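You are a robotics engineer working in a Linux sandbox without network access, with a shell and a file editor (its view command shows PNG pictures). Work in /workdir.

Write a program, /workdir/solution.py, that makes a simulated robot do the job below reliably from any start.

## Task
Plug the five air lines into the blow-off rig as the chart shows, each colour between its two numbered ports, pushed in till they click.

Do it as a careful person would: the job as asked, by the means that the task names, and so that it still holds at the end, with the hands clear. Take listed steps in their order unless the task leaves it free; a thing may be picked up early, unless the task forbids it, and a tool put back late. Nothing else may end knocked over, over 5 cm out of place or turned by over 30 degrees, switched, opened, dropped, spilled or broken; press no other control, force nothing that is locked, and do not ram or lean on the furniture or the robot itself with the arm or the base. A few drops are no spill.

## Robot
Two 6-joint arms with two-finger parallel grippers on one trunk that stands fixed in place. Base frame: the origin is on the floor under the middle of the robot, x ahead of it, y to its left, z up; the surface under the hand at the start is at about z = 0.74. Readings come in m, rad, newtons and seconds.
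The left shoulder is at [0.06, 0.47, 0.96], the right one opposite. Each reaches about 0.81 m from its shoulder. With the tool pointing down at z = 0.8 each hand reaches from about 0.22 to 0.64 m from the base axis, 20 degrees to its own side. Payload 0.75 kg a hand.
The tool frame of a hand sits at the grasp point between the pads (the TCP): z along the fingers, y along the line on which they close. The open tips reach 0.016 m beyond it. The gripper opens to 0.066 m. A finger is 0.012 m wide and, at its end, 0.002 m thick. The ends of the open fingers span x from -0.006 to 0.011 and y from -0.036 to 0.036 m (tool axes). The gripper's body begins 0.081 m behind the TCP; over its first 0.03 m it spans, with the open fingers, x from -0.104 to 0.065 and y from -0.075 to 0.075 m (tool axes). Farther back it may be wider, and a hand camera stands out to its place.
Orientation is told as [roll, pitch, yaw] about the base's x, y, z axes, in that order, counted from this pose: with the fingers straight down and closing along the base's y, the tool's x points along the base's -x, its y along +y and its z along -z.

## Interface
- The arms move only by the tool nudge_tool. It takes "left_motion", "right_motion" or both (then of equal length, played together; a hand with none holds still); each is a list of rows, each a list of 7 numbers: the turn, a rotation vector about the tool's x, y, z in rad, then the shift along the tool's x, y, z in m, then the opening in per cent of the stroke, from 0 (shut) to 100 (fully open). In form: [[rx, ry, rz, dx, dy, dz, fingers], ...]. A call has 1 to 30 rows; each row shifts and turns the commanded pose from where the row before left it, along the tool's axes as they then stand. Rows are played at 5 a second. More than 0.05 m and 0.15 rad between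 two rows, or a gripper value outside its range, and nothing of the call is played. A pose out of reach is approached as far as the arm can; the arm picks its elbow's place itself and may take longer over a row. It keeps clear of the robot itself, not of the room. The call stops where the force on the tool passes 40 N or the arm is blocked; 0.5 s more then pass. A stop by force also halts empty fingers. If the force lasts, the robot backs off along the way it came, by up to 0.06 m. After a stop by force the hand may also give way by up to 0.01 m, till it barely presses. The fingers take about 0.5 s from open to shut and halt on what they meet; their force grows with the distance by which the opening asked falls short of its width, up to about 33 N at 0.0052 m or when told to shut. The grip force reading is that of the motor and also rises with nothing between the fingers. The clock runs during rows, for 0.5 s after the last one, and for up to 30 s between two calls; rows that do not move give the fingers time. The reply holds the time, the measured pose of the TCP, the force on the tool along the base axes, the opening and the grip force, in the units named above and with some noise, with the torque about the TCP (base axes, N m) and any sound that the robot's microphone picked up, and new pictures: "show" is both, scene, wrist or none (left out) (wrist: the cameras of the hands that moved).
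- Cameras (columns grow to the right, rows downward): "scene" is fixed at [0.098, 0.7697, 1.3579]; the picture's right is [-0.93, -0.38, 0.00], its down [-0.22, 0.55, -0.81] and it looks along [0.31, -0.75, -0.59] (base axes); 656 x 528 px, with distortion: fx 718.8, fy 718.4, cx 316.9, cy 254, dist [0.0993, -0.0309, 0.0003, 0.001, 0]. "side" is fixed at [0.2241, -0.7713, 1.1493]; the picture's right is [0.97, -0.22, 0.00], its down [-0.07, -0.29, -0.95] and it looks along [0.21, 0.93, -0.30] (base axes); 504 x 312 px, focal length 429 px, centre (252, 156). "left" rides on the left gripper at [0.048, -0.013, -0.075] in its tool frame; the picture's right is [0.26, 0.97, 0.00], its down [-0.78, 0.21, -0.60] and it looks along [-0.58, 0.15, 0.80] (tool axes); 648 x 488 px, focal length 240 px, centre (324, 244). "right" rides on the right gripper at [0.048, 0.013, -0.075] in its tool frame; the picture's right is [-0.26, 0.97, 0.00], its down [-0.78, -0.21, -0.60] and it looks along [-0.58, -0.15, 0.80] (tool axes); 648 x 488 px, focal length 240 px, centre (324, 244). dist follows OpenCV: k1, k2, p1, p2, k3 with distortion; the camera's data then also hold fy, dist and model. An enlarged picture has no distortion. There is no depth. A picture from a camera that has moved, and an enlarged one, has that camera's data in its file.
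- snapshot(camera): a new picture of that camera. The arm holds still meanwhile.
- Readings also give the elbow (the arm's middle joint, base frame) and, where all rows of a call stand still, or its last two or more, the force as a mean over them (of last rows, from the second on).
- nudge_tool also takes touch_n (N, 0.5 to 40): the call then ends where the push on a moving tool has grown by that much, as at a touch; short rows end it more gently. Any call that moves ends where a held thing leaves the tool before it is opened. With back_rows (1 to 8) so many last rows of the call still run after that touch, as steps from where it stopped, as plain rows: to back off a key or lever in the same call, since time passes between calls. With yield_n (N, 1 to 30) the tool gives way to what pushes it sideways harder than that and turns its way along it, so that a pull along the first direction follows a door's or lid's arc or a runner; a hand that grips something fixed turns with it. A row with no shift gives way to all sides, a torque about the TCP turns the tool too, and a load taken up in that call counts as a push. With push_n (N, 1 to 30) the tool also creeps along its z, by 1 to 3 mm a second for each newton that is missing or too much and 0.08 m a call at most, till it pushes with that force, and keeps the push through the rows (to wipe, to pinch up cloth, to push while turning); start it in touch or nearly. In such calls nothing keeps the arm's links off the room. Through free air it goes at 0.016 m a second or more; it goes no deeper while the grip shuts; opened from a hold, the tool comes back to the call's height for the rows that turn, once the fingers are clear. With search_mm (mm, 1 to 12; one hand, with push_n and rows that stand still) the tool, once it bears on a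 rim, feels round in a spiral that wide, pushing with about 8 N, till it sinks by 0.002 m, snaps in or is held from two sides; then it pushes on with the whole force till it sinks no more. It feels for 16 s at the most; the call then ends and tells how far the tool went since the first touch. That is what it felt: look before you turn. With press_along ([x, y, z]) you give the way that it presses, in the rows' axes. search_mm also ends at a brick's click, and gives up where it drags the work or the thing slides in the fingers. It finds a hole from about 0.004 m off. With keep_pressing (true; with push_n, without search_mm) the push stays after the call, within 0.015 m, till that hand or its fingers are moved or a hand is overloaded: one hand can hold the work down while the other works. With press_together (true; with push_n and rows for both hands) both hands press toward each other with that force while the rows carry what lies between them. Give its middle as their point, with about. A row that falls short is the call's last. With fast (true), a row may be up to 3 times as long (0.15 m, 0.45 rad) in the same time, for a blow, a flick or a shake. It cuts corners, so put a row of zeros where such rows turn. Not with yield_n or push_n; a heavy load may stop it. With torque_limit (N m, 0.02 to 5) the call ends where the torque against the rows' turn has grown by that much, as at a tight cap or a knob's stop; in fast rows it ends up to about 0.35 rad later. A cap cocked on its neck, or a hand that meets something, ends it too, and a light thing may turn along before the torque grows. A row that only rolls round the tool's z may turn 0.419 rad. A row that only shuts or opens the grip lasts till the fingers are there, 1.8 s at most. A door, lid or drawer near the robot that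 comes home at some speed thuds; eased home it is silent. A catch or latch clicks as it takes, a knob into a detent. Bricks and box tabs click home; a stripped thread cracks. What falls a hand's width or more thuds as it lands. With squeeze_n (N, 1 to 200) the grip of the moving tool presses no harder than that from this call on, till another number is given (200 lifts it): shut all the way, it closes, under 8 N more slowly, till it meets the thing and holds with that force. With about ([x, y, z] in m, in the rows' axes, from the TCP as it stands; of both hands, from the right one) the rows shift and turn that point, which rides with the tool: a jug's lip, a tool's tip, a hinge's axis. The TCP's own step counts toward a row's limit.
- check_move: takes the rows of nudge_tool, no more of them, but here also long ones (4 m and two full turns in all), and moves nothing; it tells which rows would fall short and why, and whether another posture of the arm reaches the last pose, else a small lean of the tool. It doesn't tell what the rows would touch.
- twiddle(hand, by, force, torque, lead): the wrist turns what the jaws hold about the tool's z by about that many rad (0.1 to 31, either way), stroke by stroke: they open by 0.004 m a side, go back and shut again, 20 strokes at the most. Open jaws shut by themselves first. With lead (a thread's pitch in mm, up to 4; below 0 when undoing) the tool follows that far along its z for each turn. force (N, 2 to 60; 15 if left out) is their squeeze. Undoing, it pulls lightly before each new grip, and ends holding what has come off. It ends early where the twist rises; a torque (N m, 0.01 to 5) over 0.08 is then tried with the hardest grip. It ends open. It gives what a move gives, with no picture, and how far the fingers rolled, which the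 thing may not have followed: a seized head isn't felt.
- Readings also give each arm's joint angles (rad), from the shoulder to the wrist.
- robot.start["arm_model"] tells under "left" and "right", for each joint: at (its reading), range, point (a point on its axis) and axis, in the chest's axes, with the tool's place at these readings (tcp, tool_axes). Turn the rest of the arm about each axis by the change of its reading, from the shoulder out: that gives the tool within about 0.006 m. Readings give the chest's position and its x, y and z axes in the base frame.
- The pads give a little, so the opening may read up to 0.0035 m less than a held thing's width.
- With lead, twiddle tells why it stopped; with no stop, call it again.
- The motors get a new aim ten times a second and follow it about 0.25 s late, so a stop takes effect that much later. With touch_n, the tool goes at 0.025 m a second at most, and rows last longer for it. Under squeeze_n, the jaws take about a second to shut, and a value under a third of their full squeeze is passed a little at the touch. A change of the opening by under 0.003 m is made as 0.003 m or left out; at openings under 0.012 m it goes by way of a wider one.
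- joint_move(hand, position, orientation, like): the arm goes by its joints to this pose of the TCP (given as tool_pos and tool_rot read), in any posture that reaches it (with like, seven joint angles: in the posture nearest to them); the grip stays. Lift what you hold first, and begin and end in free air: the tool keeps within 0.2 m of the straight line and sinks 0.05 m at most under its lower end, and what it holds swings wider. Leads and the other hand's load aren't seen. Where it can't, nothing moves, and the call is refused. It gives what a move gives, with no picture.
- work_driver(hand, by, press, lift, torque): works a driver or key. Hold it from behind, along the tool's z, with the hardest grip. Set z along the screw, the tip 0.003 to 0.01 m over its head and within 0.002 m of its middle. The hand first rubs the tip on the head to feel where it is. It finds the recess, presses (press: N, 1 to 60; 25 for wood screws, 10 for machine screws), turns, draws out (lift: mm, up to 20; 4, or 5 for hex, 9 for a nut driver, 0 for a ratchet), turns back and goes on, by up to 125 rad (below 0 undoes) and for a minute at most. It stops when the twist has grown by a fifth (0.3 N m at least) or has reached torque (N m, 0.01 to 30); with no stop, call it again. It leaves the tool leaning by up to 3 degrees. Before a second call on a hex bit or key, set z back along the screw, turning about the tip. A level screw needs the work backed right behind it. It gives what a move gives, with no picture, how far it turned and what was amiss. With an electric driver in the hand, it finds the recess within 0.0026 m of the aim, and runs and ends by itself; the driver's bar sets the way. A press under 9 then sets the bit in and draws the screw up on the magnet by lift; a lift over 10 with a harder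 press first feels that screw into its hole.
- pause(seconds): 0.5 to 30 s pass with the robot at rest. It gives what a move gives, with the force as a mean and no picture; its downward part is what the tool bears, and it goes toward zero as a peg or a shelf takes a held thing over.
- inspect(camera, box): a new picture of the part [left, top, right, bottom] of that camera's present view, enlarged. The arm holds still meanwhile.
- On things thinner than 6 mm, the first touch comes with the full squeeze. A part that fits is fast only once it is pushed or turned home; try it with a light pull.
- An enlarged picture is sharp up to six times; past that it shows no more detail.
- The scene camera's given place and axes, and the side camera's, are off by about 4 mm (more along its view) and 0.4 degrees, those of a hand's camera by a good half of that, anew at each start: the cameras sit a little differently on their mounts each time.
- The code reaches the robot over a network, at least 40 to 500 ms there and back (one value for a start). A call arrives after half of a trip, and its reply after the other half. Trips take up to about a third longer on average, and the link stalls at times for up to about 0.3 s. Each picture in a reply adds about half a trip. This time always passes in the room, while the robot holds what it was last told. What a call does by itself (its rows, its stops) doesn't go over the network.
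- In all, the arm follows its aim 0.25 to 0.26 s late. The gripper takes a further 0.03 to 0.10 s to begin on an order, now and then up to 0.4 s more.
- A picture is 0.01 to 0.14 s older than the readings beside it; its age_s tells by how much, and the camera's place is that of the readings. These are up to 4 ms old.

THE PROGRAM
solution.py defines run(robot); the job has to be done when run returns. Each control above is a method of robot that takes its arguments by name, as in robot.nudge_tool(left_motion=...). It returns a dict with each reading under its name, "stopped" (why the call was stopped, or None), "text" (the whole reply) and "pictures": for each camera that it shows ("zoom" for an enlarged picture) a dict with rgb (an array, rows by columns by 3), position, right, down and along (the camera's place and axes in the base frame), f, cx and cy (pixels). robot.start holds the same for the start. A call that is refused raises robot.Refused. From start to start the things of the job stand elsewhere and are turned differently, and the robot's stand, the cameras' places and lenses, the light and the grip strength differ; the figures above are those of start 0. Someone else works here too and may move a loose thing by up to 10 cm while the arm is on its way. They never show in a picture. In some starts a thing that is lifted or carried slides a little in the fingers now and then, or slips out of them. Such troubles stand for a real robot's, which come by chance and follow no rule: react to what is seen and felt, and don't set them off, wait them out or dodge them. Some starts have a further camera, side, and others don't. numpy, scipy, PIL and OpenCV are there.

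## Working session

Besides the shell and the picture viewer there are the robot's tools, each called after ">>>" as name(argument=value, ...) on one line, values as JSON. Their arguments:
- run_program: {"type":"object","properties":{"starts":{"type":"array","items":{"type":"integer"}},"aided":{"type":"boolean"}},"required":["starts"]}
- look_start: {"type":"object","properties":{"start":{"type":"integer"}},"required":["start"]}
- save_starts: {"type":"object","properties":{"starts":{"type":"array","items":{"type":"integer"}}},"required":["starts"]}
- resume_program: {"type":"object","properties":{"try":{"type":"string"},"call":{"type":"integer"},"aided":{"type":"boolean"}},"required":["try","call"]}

Start 0 reads:
time: 0.0
left_tool_pos: [0.3524, 0.2256, 1.0629]
left_tool_rot: [0.009, 0.009, -0.002]
left_wrist_force: [-0.6, 0.8, -0.4]
left_moment: [-0.04, -0.04, 0.01]
left_grip_width: 0.066
left_grip_force: 0.1
left_joint angles: [0.696, 0.082, 0.0, 1.461, 0.0, 1.611, 0.695]
left_elbow: [0.1238, 0.4159, 1.254]
right_tool_pos: [0.3482, -0.0595, 0.9713]
right_tool_rot: [-0.011, 0.009, 0.003]
right_wrist_force: [0.5, 0.3, 0.7]
right_moment: [-0.05, 0.03, -0.04]
right_grip_width: 0.066
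right_grip_force: 0.0
right_joint angles: [0.958, 0.538, 0.0, 1.087, 0.002, 1.531, 0.955]
right_elbow: [0.1781, -0.3021, 1.187]
chest position: [0.0001, -0.0, 0.9601]
chest axes: [[1.0, 0.0, 0.0], [0.0, 1.0, 0.0], [0.0, 0.0, 1.0]]
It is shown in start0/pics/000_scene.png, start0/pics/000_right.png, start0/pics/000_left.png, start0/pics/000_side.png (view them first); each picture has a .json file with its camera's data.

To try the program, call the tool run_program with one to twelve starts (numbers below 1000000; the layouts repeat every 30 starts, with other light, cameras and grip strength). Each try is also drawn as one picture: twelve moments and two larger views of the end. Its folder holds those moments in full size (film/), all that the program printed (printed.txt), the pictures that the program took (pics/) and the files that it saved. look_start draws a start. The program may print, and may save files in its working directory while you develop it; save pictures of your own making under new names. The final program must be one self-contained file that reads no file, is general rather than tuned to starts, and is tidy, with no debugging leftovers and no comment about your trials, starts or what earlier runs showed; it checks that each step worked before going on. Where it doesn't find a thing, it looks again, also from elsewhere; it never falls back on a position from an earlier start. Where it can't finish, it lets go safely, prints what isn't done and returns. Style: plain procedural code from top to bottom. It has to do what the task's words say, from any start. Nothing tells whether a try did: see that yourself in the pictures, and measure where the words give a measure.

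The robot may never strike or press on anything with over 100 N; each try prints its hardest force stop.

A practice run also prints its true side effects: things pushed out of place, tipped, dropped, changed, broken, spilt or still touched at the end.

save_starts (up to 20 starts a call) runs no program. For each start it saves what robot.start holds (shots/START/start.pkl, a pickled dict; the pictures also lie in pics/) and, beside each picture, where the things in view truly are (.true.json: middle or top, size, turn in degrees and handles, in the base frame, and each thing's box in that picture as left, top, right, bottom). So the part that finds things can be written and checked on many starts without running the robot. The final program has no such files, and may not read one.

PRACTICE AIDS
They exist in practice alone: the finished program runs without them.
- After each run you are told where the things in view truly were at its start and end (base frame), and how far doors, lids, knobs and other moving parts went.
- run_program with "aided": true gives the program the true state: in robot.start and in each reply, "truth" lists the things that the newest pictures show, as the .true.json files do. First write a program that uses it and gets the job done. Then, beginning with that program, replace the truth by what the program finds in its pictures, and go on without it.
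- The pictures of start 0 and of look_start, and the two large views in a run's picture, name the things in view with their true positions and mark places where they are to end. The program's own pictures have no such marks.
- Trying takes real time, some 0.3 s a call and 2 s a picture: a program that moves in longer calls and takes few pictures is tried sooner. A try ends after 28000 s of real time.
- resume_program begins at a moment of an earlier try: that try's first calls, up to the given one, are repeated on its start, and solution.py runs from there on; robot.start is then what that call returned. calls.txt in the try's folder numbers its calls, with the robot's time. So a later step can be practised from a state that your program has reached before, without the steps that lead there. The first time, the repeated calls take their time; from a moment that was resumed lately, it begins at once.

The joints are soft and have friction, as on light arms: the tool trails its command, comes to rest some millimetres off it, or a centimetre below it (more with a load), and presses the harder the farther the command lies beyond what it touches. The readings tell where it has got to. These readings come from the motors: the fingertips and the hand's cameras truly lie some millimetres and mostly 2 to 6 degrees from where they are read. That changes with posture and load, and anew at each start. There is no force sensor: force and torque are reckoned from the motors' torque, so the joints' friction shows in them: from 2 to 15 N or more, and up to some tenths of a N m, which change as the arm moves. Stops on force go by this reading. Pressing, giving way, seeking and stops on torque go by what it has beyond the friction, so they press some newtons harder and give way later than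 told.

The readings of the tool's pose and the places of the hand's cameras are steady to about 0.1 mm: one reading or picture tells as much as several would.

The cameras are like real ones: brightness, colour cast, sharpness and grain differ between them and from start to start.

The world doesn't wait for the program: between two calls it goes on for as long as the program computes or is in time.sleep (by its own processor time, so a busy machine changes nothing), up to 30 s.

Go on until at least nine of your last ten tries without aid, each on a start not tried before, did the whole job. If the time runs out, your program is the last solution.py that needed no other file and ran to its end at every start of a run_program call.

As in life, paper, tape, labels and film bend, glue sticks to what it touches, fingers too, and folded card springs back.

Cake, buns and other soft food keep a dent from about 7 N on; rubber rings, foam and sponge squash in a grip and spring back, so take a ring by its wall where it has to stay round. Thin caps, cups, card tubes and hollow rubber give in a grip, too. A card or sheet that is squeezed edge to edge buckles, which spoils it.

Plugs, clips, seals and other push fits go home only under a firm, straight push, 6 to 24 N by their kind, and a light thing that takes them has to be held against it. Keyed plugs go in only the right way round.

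```bash
cd /workdir; ls -laR . | head -50; cat start0/pics/*.json; nproc; free -g; python3 -c "import cv2, numpy, scipy; print(cv2.__version__, numpy.__version__, scipy.__version__)"
```

```text
.:
total 16
drwxr-xr-x  4 agent agent 4096 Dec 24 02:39 .
drwxr-xr-x 22 root  root  4096 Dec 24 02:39 ..
drwxr-xr-x  2 agent agent 4096 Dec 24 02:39 pics
drwxr-xr-x  3 agent agent 4096 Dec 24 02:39 start0

./pics:
total 8
drwxr-xr-x 2 agent agent 4096 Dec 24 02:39 .
drwxr-xr-x 4 agent agent 4096 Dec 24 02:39 ..

./start0:
total 12
drwxr-xr-x 3 agent agent 4096 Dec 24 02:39 .
drwxr-xr-x 4 agent agent 4096 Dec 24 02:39 ..
drwxr-xr-x 2 agent agent 4096 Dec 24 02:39 pics

./start0/pics:
total 1648
drwxr-xr-x 2 agent agent   4096 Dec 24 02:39 .
drwxr-xr-x 3 agent agent   4096 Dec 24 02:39 ..
-rw-r--r-- 1 agent agent    195 Jan  1  1970 000_left.json
-rw-r--r-- 1 agent agent 481302 Jan  1  1970 000_left.png
-rw-r--r-- 1 agent agent    200 Jan  1  1970 000_right.json
-rw-r--r-- 1 agent agent 414841 Jan  1  1970 000_right.png
-rw-r--r-- 1 agent agent    275 Jan  1  1970 000_scene.json
-rw-r--r-- 1 agent agent 496230 Jan  1  1970 000_scene.png
-rw-r--r-- 1 agent agent    198 Jan  1  1970 000_side.json
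-rw-r--r-- 1 agent agent 258415 Jan  1  1970 000_side.png
{"position": [0.3056, 0.2123, 1.1383], "right": [-0.2544, 0.967, 0.0112], "down": [0.782, 0.1989, 0.5906], "along": [0.5689, 0.159, -0.8069], "f": 240.5, "cx": 324.0, "cy": 244.0, "age_s": 0.041}{"position": [0.3016, -0.0471, 1.0463], "right": [0.2533, 0.9673, -0.0126], "down": [0.782, -0.1971, 0.5912], "along": [0.5694, -0.1596, -0.8064], "f": 240.5, "cx": 324.0, "cy": 244.0, "age_s": 0.042}{"position": [0.098, 0.7697, 1.3579], "right": [-0.9256, -0.3785, 0.0], "down": [-0.2233, 0.5462, -0.8073], "along": [0.3056, -0.7473, -0.5901], "f": 718.8, "cx": 316.9, "cy": 254.0, "fy": 718.4, "dist": [0.0993, -0.0309, 0.0003, 0.001, 0], "model": "radial", "age_s": 0.027}{"position": [0.2241, -0.7713, 1.1493], "right": [0.9746, -0.2238, 0.0], "down": [-0.0673, -0.293, -0.9537], "along": [0.2134, 0.9296, -0.3006], "f": 428.6, "cx": 252.0, "cy": 156.0, "age_s": 0.024}2
               total        used        free      shared  buff/cache   available
Mem:               3           0           3           0           0           3
Swap:              0           0           0
4.12.0 2.3.5 1.16.1
```

View /workdir/start0/pics/000_scene.png

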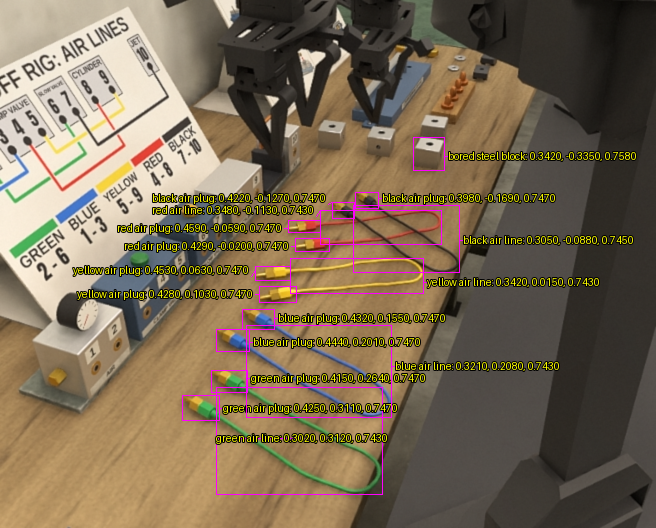

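View /workdir/start0/pics/000_right.png

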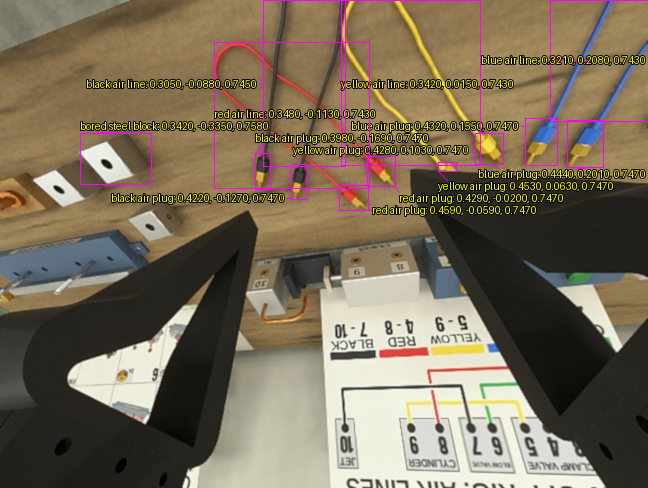

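View /workdir/start0/pics/000_left.png

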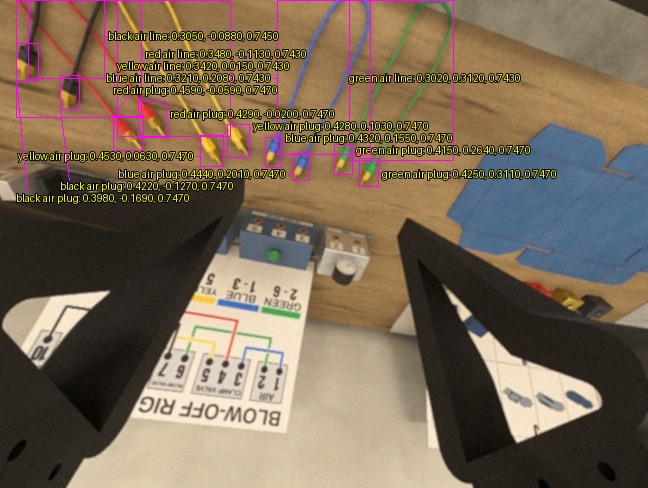

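View /workdir/start0/pics/000_side.png

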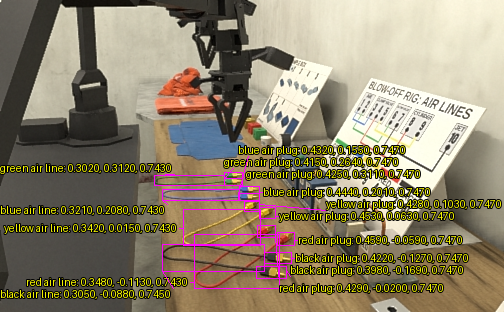

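>>> save_starts(starts=[0,1,2,3,4,5,6,7,8,9,10,11,12,13,14,15,16,17,18,19])

```text
shots/0: start.pkl, pics/000_scene.true.json, pics/000_right.true.json, pics/000_left.true.json, pics/000_side.true.json
shots/1: start.pkl, pics/000_scene.true.json, pics/000_right.true.json, pics/000_left.true.json, pics/000_side.true.json
shots/2: start.pkl, pics/000_scene.true.json, pics/000_right.true.json, pics/000_left.true.json, pics/000_side.true.json
shots/3: start.pkl, pics/000_scene.true.json, pics/000_right.true.json, pics/000_left.true.json, pics/000_side.true.json
shots/4: start.pkl, pics/000_scene.true.json, pics/000_right.true.json, pics/000_left.true.json, pics/000_side.true.json
shots/5: start.pkl, pics/000_scene.true.json, pics/000_right.true.json, pics/000_left.true.json, pics/000_side.true.json
shots/6: start.pkl, pics/000_scene.true.json, pics/000_right.true.json, pics/000_left.true.json, pics/000_side.true.json
shots/7: start.pkl, pics/000_scene.true.json, pics/000_right.true.json, pics/000_left.true.json, pics/000_side.true.json
shots/8: start.pkl, pics/000_scene.true.json, pics/000_right.true.json, pics/000_left.true.json, pics/000_side.true.json
shots/9: start.pkl, pics/000_scene.true.json, pics/000_right.true.json, pics/000_left.true.json, pics/000_side.true.json
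shots/10: start.pkl, pics/000_scene.true.json, pics/000_right.true.json, pics/000_left.true.json, pics/000_side.true.json
shots/11: start.pkl, pics/000_scene.true.json, pics/000_right.true.json, pics/000_left.true.json, pics/000_side.true.json
shots/12: start.pkl, pics/000_scene.true.json, pics/000_right.true.json, pics/000_left.true.json, pics/000_side.true.json
shots/13: start.pkl, pics/000_scene.true.json, pics/000_right.true.json, pics/000_left.true.json, pics/000_side.true.json
shots/14: start.pkl, pics/000_scene.true.json, pics/000_right.true.json, pics/000_left.true.json, pics/000_side.true.json
shots/15: start.pkl, pics/000_scene.true.json, pics/000_right.true.json, pics/000_left.true.json, pics/000_side.true.json
shots/16: start.pkl, pics/000_scene.true.json, pics/000_right.true.json, pics/000_left.true.json, pics/000_side.true.json
shots/17: start.pkl, pics/000_scene.true.json, pics/000_right.true.json, pics/000_left.true.json, pics/000_side.true.json
shots/18: start.pkl, pics/000_scene.true.json, pics/000_right.true.json, pics/000_left.true.json, pics/000_side.true.json
shots/19: start.pkl, pics/000_scene.true.json, pics/000_right.true.json, pics/000_left.true.json, pics/000_side.true.json
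```

>>> save_starts(starts=[20,21,22,23,24,25,26,27,28,29])

```text
shots/20: start.pkl, pics/000_scene.true.json, pics/000_right.true.json, pics/000_left.true.json, pics/000_side.true.json
shots/21: start.pkl, pics/000_scene.true.json, pics/000_right.true.json, pics/000_left.true.json, pics/000_side.true.json
shots/22: start.pkl, pics/000_scene.true.json, pics/000_right.true.json, pics/000_left.true.json, pics/000_side.true.json
shots/23: start.pkl, pics/000_scene.true.json, pics/000_right.true.json, pics/000_left.true.json, pics/000_side.true.json
shots/24: start.pkl, pics/000_scene.true.json, pics/000_right.true.json, pics/000_left.true.json, pics/000_side.true.json
shots/25: start.pkl, pics/000_scene.true.json, pics/000_right.true.json, pics/000_left.true.json, pics/000_side.true.json
shots/26: start.pkl, pics/000_scene.true.json, pics/000_right.true.json, pics/000_left.true.json, pics/000_side.true.json
shots/27: start.pkl, pics/000_scene.true.json, pics/000_right.true.json, pics/000_left.true.json, pics/000_side.true.json
shots/28: start.pkl, pics/000_scene.true.json, pics/000_right.true.json, pics/000_left.true.json, pics/000_side.true.json
shots/29: start.pkl, pics/000_scene.true.json, pics/000_right.true.json, pics/000_left.true.json, pics/000_side.true.json
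```

```bash
cd /workdir; ls shots/0 shots/0/pics; cat shots/0/pics/000_scene.true.json; echo; python3 -c "
import pickle
d=pickle.load(open('shots/0/start.pkl','rb'))
for k,v in d.items():
    if k=='pictures':
        for c,p in v.items(): print(c,{kk:(vv if kk!='rgb' else vv.shape) for kk,vv in p.items()})
    else: print(k,v)
"
```

```text
shots/0:
pics
start.pkl

shots/0/pics:
000_left.json
000_left.png
000_left.true.json
000_right.json
000_right.png
000_right.true.json
000_scene.json
000_scene.png
000_scene.true.json
000_side.json
000_side.png
000_side.true.json
{"time_s": 0.0, "things": [{"name": "green air line", "centre": [0.302, 0.312, 0.743], "corners": [[0.219, 0.308, 0.742], [0.392, 0.269, 0.747], [0.402, 0.316, 0.747], [0.226, 0.343, 0.742]], "top_z": 0.747, "box": [216, 387, 382, 494]}, {"name": "green air plug", "centre": [0.425, 0.311, 0.747], "size": [0.016, 0.014, 0.049], "yaw": 78.0, "tilt": 90, "foot_top_z": [0.74, 0.754], "box": [182, 395, 219, 420]}, {"name": "green air plug", "centre": [0.415, 0.264, 0.747], "size": [0.016, 0.014, 0.049], "yaw": 78.0, "tilt": 90, "foot_top_z": [0.74, 0.754], "box": [211, 370, 247, 392]}, {"name": "blue air line", "centre": [0.321, 0.208, 0.743], "corners": [[0.236, 0.218, 0.742], [0.409, 0.161, 0.747], [0.421, 0.207, 0.747], [0.244, 0.245, 0.742]], "top_z": 0.747, "box": [246, 325, 391, 417]}, {"name": "blue air plug", "centre": [0.444, 0.201, 0.747], "size": [0.016, 0.014, 0.049], "yaw": 76.0, "tilt": 90, "foot_top_z": [0.74, 0.754], "box": [216, 329, 249, 351]}, {"name": "blue air plug", "centre": [0.432, 0.155, 0.747], "size": [0.016, 0.014, 0.049], "yaw": 76.0, "tilt": 90, "foot_top_z": [0.74, 0.754], "box": [242, 309, 274, 329]}, {"name": "yellow air line", "centre": [0.342, 0.015, 0.743], "corners": [[0.265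, -0.012, 0.742], [0.29, -0.043, 0.742], [0.434, 0.05, 0.747], [0.409, 0.089, 0.747]], "top_z": 0.747, "box": [290, 258, 423, 293]}, {"name": "yellow air plug", "centre": [0.428, 0.103, 0.747], "size": [0.016, 0.014, 0.049], "yaw": 129.0, "tilt": 90, "foot_top_z": [0.74, 0.754], "box": [259, 286, 296, 302]}, {"name": "yellow air plug", "centre": [0.453, 0.063, 0.747], "size": [0.016, 0.014, 0.049], "yaw": 125.0, "tilt": 90, "foot_top_z": [0.74, 0.754], "box": [255, 266, 290, 280]}, {"name": "red air line", "centre": [0.348, -0.113, 0.743], "corners": [[0.274, -0.146, 0.742], [0.293, -0.178, 0.742], [0.44, -0.073, 0.747], [0.41, -0.033, 0.747]], "top_z": 0.747, "box": [320, 210, 441, 244]}, {"name": "red air plug", "centre": [0.429, -0.02, 0.747], "size": [0.016, 0.014, 0.049], "yaw": 124.0, "tilt": 90, "foot_top_z": [0.74, 0.754], "box": [295, 238, 329, 251]}, {"name": "red air plug", "centre": [0.459, -0.059, 0.747], "size": [0.016, 0.014, 0.049], "yaw": 127.0, "tilt": 90, "foot_top_z": [0.74, 0.754], "box": [288, 220, 320, 232]}, {"name": "black air line", "centre": [0.305, -0.088, 0.745], "corners": [[0.225, -0.066, 0.742], [0.378, -0.157, 0.747], [0.401, -0.116, 0.747], [0.243, -0.036, 0.742]], "top_z": 0.747, "box": [353, 205, 459, 272]}, {"name": "black air plug", "centre": [0.422, -0.127, 0.747], "size": [0.016, 0.014, 0.049], "yaw": 61.0, "tilt": 90, "foot_top_z": [0.74, 0.754], "box": [332, 202, 354, 218]}, {"name": "black air plug", "centre": [0.398, -0.169, 0.747], "size": [0.016, 0.014, 0.049], "yaw": 59.0, "tilt": 89, "foot_top_z": [0.74, 0.754], "box": [355, 192, 378, 208]}, {"name": "bored steel block", "centre": [0.342, -0.335, 0.758], "size": [0.042, 0.042, 0.036], "yaw": -87.0, "tilt": 0, "foot_top_z": [0.74, 0.776], "box": [413, 137, 444, 170]}]}
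stopped None
text time: 0.0
left_tool_pos: [0.3524, 0.2256, 1.0629]
left_tool_rot: [0.009, 0.009, -0.002]
left_wrist_force: [-0.6, 0.8, -0.4]
left_moment: [-0.04, -0.04, 0.01]
left_grip_width: 0.066
left_grip_force: 0.1
left_joint angles: [0.696, 0.082, 0.0, 1.461, 0.0, 1.611, 0.695]
left_elbow: [0.1238, 0.4159, 1.254]
right_tool_pos: [0.3482, -0.0595, 0.9713]
right_tool_rot: [-0.011, 0.009, 0.003]
right_wrist_force: [0.5, 0.3, 0.7]
right_moment: [-0.05, 0.03, -0.04]
right_grip_width: 0.066
right_grip_force: 0.0
right_joint angles: [0.958, 0.538, 0.0, 1.087, 0.002, 1.531, 0.955]
right_elbow: [0.1781, -0.3021, 1.187]
chest position: [0.0001, -0.0, 0.9601]
chest axes: [[1.0, 0.0, 0.0], [0.0, 1.0, 0.0], [0.0, 0.0, 1.0]]
time 0.0
left_tool_pos [0.3524, 0.2256, 1.0629]
left_tool_rot [0.009, 0.009, -0.002]
left_wrist_force [-0.6, 0.8, -0.4]
left_moment [-0.04, -0.04, 0.01]
left_grip_width 0.066
left_grip_force 0.1
left_joint angles [0.696, 0.082, 0.0, 1.461, 0.0, 1.611, 0.695]
left_elbow [0.1238, 0.4159, 1.254]
right_tool_pos [0.3482, -0.0595, 0.9713]
right_tool_rot [-0.011, 0.009, 0.003]
right_wrist_force [0.5, 0.3, 0.7]
right_moment [-0.05, 0.03, -0.04]
right_grip_width 0.066
right_grip_force 0.0
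right_joint angles [0.958, 0.538, 0.0, 1.087, 0.002, 1.531, 0.955]
right_elbow [0.1781, -0.3021, 1.187]
chest position [0.0001, -0.0, 0.9601]
chest axes [[1.0, 0.0, 0.0], [0.0, 1.0, 0.0], [0.0, 0.0, 1.0]]
scene {'position': array([0.098 , 0.7697, 1.3579]), 'right': array([-0.9256, -0.3785,  0.    ]), 'down': array([-0.2233,  0.5462, -0.8073]), 'along': array([ 0.3056, -0.7473, -0.5901]), 'f': 718.8, 'cx': 316.9, 'cy': 254.0, 'fy': 718.4, 'dist': array([ 0.0993, -0.0309,  0.0003,  0.001 ,  0.    ]), 'model': 'radial', 'age_s': 0.027, 'rgb': (528, 656, 3)}
right {'position': array([ 0.3016, -0.0471,  1.0463]), 'right': array([ 0.2533,  0.9673, -0.0126]), 'down': array([ 0.782 , -0.1971,  0.5912]), 'along': array([ 0.5694, -0.1596, -0.8064]), 'f': 240.5, 'cx': 324.0, 'cy': 244.0, 'age_s': 0.042, 'rgb': (488, 648, 3)}
left {'position': array([0.3056, 0.2123, 1.1383]), 'right': array([-0.2544,  0.967 ,  0.0112]), 'down': array([0.782 , 0.1989, 0.5906]), 'along': array([ 0.5689,  0.159 , -0.8069]), 'f': 240.5, 'cx': 324.0, 'cy': 244.0, 'age_s': 0.041, 'rgb': (488, 648, 3)}
side {'position': array([ 0.2241, -0.7713,  1.1493]), 'right': array([ 0.9746, -0.2238,  0.    ]), 'down': array([-0.0673, -0.293 , -0.9537]), 'along': array([ 0.2134,  0.9296, -0.3006]), 'f': 428.6, 'cx': 252.0, 'cy': 156.0, 'age_s': 0.024, 'rgb': (312, 504, 3)}
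arm_model {'left': {'at': [0.69639, 0.08186, 0.00017, 1.46136, -0.00052, 1.61164, 0.69412], 'range': [[-3.05433, 3.05433], [-1.81514, 1.22173], [0.0, 0.0], [0.03491, 3.10669], [-3.05433, 3.05433], [-1.8326, 2.19911], [-3.05433, 3.05433]], 'point': [[0.06, 0.47, -0.048], [0.06, 0.47, 0.0], [0.06, 0.47, 0.0], [0.1243, 0.4162, 0.2941], [0.2777, 0.2879, 0.2996], [0.3544, 0.2238, 0.3024], [0.3533, 0.2247, 0.1977]], 'axis': [[0.0, 0.0, -1.0], [0.6415, 0.7671, 0.0], [0.0, 0.0, 0.0], [0.6415, 0.7671, 0.0], [-0.7668, 0.6413, -0.0276], [0.6415, 0.7671, 0.0004], [0.0099, -0.0089, 0.9999]], 'slides': [False, False, False, False, False, False, False], 'tcp': [0.3525, 0.2256, 0.1027], 'tool_axes': [[-1.0, 0.0014, 0.0091], [0.0015, 1.0, 0.0089], [-0.0091, 0.0089, -0.9999]]}, 'right': {'at': [0.95819, 0.53774, 0.0, 1.08699, 0.0014, 1.53083, 0.95435], 'range': [[-3.05433, 3.05433], [-1.81514, 1.22173], [0.0, 0.0], [0.03491, 3.10669], [-3.05433, 3.05433], [-1.8326, 2.19911], [-3.05433, 3.05433]], 'point': [[0.06, -0.47, -0.0481], [0.06, -0.47, 0.0], [0.06, -0.47, 0.0], [0.1778, -0.3024, 0.2271], [0.2926, -0.139, 0.2164], [0.35, -0.0574, 0.211], [0.3491, -0.0585, 0.1062]], 'axis': [[0.0, 0.0, 1.0], [-0.8181, 0.575, 0.0], [0.0, 0.0, 0.0], [-0.8181, 0.575, 0.0], [0.5742, 0.8169, -0.0539], [-0.8181, 0.5751, 0.0014], [-0.0092, -0.0106, -0.9999]], 'slides': [False, False, False, False, False, False, False], 'tcp': [0.3483, -0.0595, 0.0112], 'tool_axes': [[-1.0, -0.0029, 0.0084], [-0.003, 0.9999, -0.0106], [-0.0084, -0.0106, -0.9999]]}}
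```

```bash
cd /workdir; mkdir -p v; cat > mont.py <<'E'
import pickle, numpy as np, cv2, sys
def load(s): return pickle.load(open(f'shots/{s}/start.pkl','rb'))
if __name__=='__main__':
    for g in range(5):
        ims=[]
        for s in range(g*6,g*6+6):
            d=load(s); im=d['pictures']['scene']['rgb'][:,:,::-1].copy()
            im=cv2.resize(im,(656,528))
            cv2.putText(im,str(s),(10,30),0,1,(0,0,255),2); ims.append(im)
        cv2.imwrite(f'v/scene{g}.png',np.vstack([np.hstack(ims[:3]),np.hstack(ims[3:])]))
    for s in range(30):
        d=load(s); print(s,list(d['pictures']),[p['rgb'].shape[:2] for p in d['pictures'].values()],d['left_tool_pos'],d['right_tool_pos'],d['chest position'],d['pictures']['scene']['position'],round(d['pictures']['scene']['f']),d['pictures']['left']['f'],d['arm_model']['left']['point'][1])
E
python3 mont.py
```

```text
0 ['scene', 'right', 'left', 'side'] [(528, 656), (488, 648), (488, 648), (312, 504)] [0.3524, 0.2256, 1.0629] [0.3482, -0.0595, 0.9713] [0.0001, -0.0, 0.9601] [0.098  0.7697 1.3579] 719 240.5 [0.06, 0.47, 0.0]
1 ['scene', 'right', 'left', 'side'] [(528, 656), (488, 648), (488, 648), (312, 504)] [0.3291, 0.1299, 1.0304] [0.3288, -0.1301, 1.0059] [-0.0, 0.0001, 0.9598] [0.2271 0.6663 1.4886] 703 240.5 [0.06, 0.47, 0.0]
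2 ['scene', 'right', 'left', 'side'] [(528, 656), (488, 648), (488, 648), (312, 504)] [0.3579, 0.2672, 1.0776] [0.3406, -0.0949, 0.9722] [-0.0001, 0.0001, 0.96] [ 0.036  -0.2482  2.0634] 719 240.5 [0.06, 0.47, 0.0]
3 ['scene', 'right', 'left', 'side'] [(528, 656), (488, 648), (488, 648), (312, 504)] [0.3203, 0.1518, 1.0353] [0.3981, -0.1249, 0.9716] [-0.0001, -0.0, 0.9601] [0.1201 0.7241 1.3566] 708 240.5 [0.06, 0.47, 0.0]
4 ['scene', 'right', 'left', 'side'] [(528, 656), (488, 648), (488, 648), (312, 504)] [0.3249, 0.1408, 1.0014] [0.3342, -0.1174, 1.0178] [-0.0002, -0.0002, 0.96] [ 0.2976 -0.8377  1.1006] 645 240.5 [0.06, 0.47, 0.0]
5 ['scene', 'right', 'left', 'side'] [(528, 656), (488, 648), (488, 648), (312, 504)] [0.396, 0.4035, 1.0877] [0.3484, -0.0602, 0.971] [-0.0001, -0.0, 0.9599] [-0.2432 -0.5359  1.0736] 654 240.5 [0.06, 0.47, 0.0]
6 ['scene', 'right', 'left', 'side'] [(528, 656), (488, 648), (488, 648), (312, 504)] [0.3417, 0.0922, 0.9723] [0.3461, -0.2353, 1.088] [-0.0, 0.0001, 0.9599] [0.2641 0.7133 1.3573] 711 240.5 [0.06, 0.47, 0.0]
7 ['scene', 'right', 'left', 'side'] [(528, 656), (488, 648), (488, 648), (312, 504)] [0.2606, 0.1274, 1.0843] [0.3235, -0.1447, 1.0563] [0.0002, -0.0001, 0.9599] [0.221  0.5019 1.6312] 719 240.5 [0.06, 0.47, 0.0]
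8 ['scene', 'right', 'left', 'side'] [(528, 656), (488, 648), (488, 648), (312, 504)] [0.3222, 0.1477, 1.0441] [0.323, -0.1457, 1.04] [0.0, 0.0, 0.96] [ 0.1602 -0.6859  1.4103] 719 240.5 [0.06, 0.47, 0.0]
9 ['scene', 'right', 'left', 'side'] [(528, 656), (488, 648), (488, 648), (312, 504)] [0.2769, 0.0864, 1.0905] [0.362, -0.209, 1.0444] [0.0, -0.0001, 0.96] [0.1676 0.61   1.4711] 689 240.5 [0.06, 0.47, 0.0]
10 ['scene', 'right', 'left', 'side'] [(528, 656), (488, 648), (488, 648), (312, 504)] [0.2865, 0.0455, 1.0465] [0.3621, -0.3002, 1.0297] [0.0, -0.0001, 0.9599] [-0.0305 -0.8476  1.0679] 719 240.5 [0.06, 0.47, 0.0]
11 ['scene', 'right', 'left', 'side'] [(528, 656), (488, 648), (488, 648), (312, 504)] [0.3227, 0.1465, 1.0069] [0.2646, -0.1186, 1.0734] [-0.0001, -0.0001, 0.9601] [0.0963 0.6781 1.4132] 719 240.5 [0.06, 0.47, 0.0]
12 ['scene', 'right', 'left', 'side'] [(528, 656), (488, 648), (488, 648), (312, 504)] [0.3285, 0.1334, 1.0614] [0.3287, -0.1317, 1.0154] [0.0, 0.0001, 0.96] [ 0.1759 -0.6907  1.4271] 704 240.5 [0.06, 0.47, 0.0]
13 ['scene', 'right', 'left', 'side'] [(528, 656), (488, 648), (488, 648), (312, 504)] [0.3337, 0.1191, 1.0321] [0.4088, -0.2352, 1.0097] [-0.0002, -0.0001, 0.9601] [0.2299 0.76   1.2484] 679 240.5 [0.06, 0.47, 0.0]
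14 ['scene', 'right', 'left', 'side'] [(528, 656), (488, 648), (488, 648), (312, 504)] [0.3275, 0.1354, 1.0119] [0.2717, -0.1017, 1.0601] [0.0, -0.0, 0.9598] [ 0.0194 -0.7802  1.0586] 719 240.5 [0.06, 0.47, 0.0]
15 ['scene', 'right', 'left', 'side'] [(528, 656), (488, 648), (488, 648), (312, 504)] [0.3957, 0.3345, 1.0489] [0.3526, -0.0299, 0.9703] [-0.0, 0.0, 0.9602] [0.1099 0.891  1.186 ] 713 240.5 [0.06, 0.47, 0.0]
16 ['scene', 'right', 'left', 'side'] [(528, 656), (488, 648), (488, 648), (312, 504)] [0.3696, 0.1961, 1.0031] [0.3165, -0.1593, 1.055] [0.0, -0.0, 0.96] [ 0.1261 -0.7017  1.3701] 694 240.5 [0.06, 0.47, 0.0]
17 ['scene', 'right', 'left', 'side'] [(528, 656), (488, 648), (488, 648), (312, 504)] [0.3346, 0.1148, 0.9958] [0.3679, -0.1986, 1.0419] [-0.0001, 0.0, 0.96] [0.2145 0.6616 1.4404] 679 240.5 [0.06, 0.47, 0.0]
18 ['scene', 'right', 'left', 'side'] [(528, 656), (488, 648), (488, 648), (312, 504)] [0.2876, 0.0403, 1.064] [0.3689, -0.3441, 1.1027] [-0.0, -0.0001, 0.96] [0.1215 0.6212 1.3916] 648 240.5 [0.06, 0.47, 0.0]
19 ['scene', 'right', 'left', 'side'] [(528, 656), (488, 648), (488, 648), (312, 504)] [0.4355, 0.3993, 1.0328] [0.2874, -0.0356, 1.046] [0.0, 0.0001, 0.96] [-0.0126  0.7793  1.3751] 719 240.5 [0.06, 0.47, 0.0]
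20 ['scene', 'right', 'left', 'side'] [(528, 656), (488, 648), (488, 648), (312, 504)] [0.3922, 0.2167, 1.0265] [0.3309, -0.1251, 1.0027] [-0.0001, 0.0001, 0.96] [ 0.0641 -0.6899  1.3413] 719 240.5 [0.06, 0.47, 0.0]
21 ['scene', 'right', 'left', 'side'] [(528, 656), (488, 648), (488, 648), (312, 504)] [0.3251, 0.1413, 1.0173] [0.2753, -0.0906, 1.085] [0.0001, 0.0, 0.9599] [0.0174 0.751  1.215 ] 703 240.5 [0.06, 0.47, 0.0]
22 ['scene', 'right', 'left', 'side'] [(528, 656), (488, 648), (488, 648), (312, 504)] [0.3728, 0.2541, 1.0111] [0.3385, -0.1031, 1.0212] [0.0001, 0.0001, 0.96] [0.2485 0.8063 1.3652] 667 240.5 [0.06, 0.47, 0.0]
23 ['scene', 'right', 'left', 'side'] [(528, 656), (488, 648), (488, 648), (312, 504)] [0.3622, 0.2098, 1.0462] [0.2603, -0.1287, 1.0964] [-0.0002, 0.0002, 0.96] [ 0.1206 -0.6756  1.4096] 674 240.5 [0.06, 0.47, 0.0]
24 ['scene', 'right', 'left', 'side'] [(528, 656), (488, 648), (488, 648), (312, 504)] [0.333, 0.1211, 1.0555] [0.3716, -0.1917, 1.0183] [0.0001, -0.0001, 0.96] [ 0.1241 -0.714   1.4204] 704 240.5 [0.06, 0.47, 0.0]
25 ['scene', 'right', 'left', 'side'] [(528, 656), (488, 648), (488, 648), (312, 504)] [0.3533, 0.0234, 1.0016] [0.3356, -0.2501, 1.0902] [-0.0002, -0.0, 0.9601] [ 0.1365 -0.7468  1.4735] 719 240.5 [0.06, 0.47, 0.0]
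26 ['scene', 'right', 'left', 'side'] [(528, 656), (488, 648), (488, 648), (312, 504)] [0.3706, 0.1943, 0.9954] [0.3922, -0.1445, 0.9725] [0.0, 0.0001, 0.96] [-0.0828 -0.0979  2.061 ] 719 240.5 [0.06, 0.47, 0.0]
27 ['scene', 'right', 'left', 'side'] [(528, 656), (488, 648), (488, 648), (312, 504)] [0.2742, 0.095, 1.0868] [0.2594, -0.1298, 1.1001] [0.0001, -0.0, 0.96] [0.097  0.5898 1.5217] 719 240.5 [0.06, 0.47, 0.0]
28 ['scene', 'right', 'left', 'side'] [(528, 656), (488, 648), (488, 648), (312, 504)] [0.3823, 0.2507, 1.0275] [0.3363, -0.1092, 1.0222] [0.0001, 0.0002, 0.9601] [0.1284 0.7903 1.3492] 675 240.5 [0.06, 0.47, 0.0]
29 ['scene', 'right', 'left', 'side'] [(528, 656), (488, 648), (488, 648), (312, 504)] [0.3232, 0.1451, 1.0128] [0.399, -0.1239, 0.972] [-0.0001, -0.0001, 0.9602] [ 0.1447 -0.8053  1.1507] 719 240.5 [0.06, 0.47, 0.0]
```

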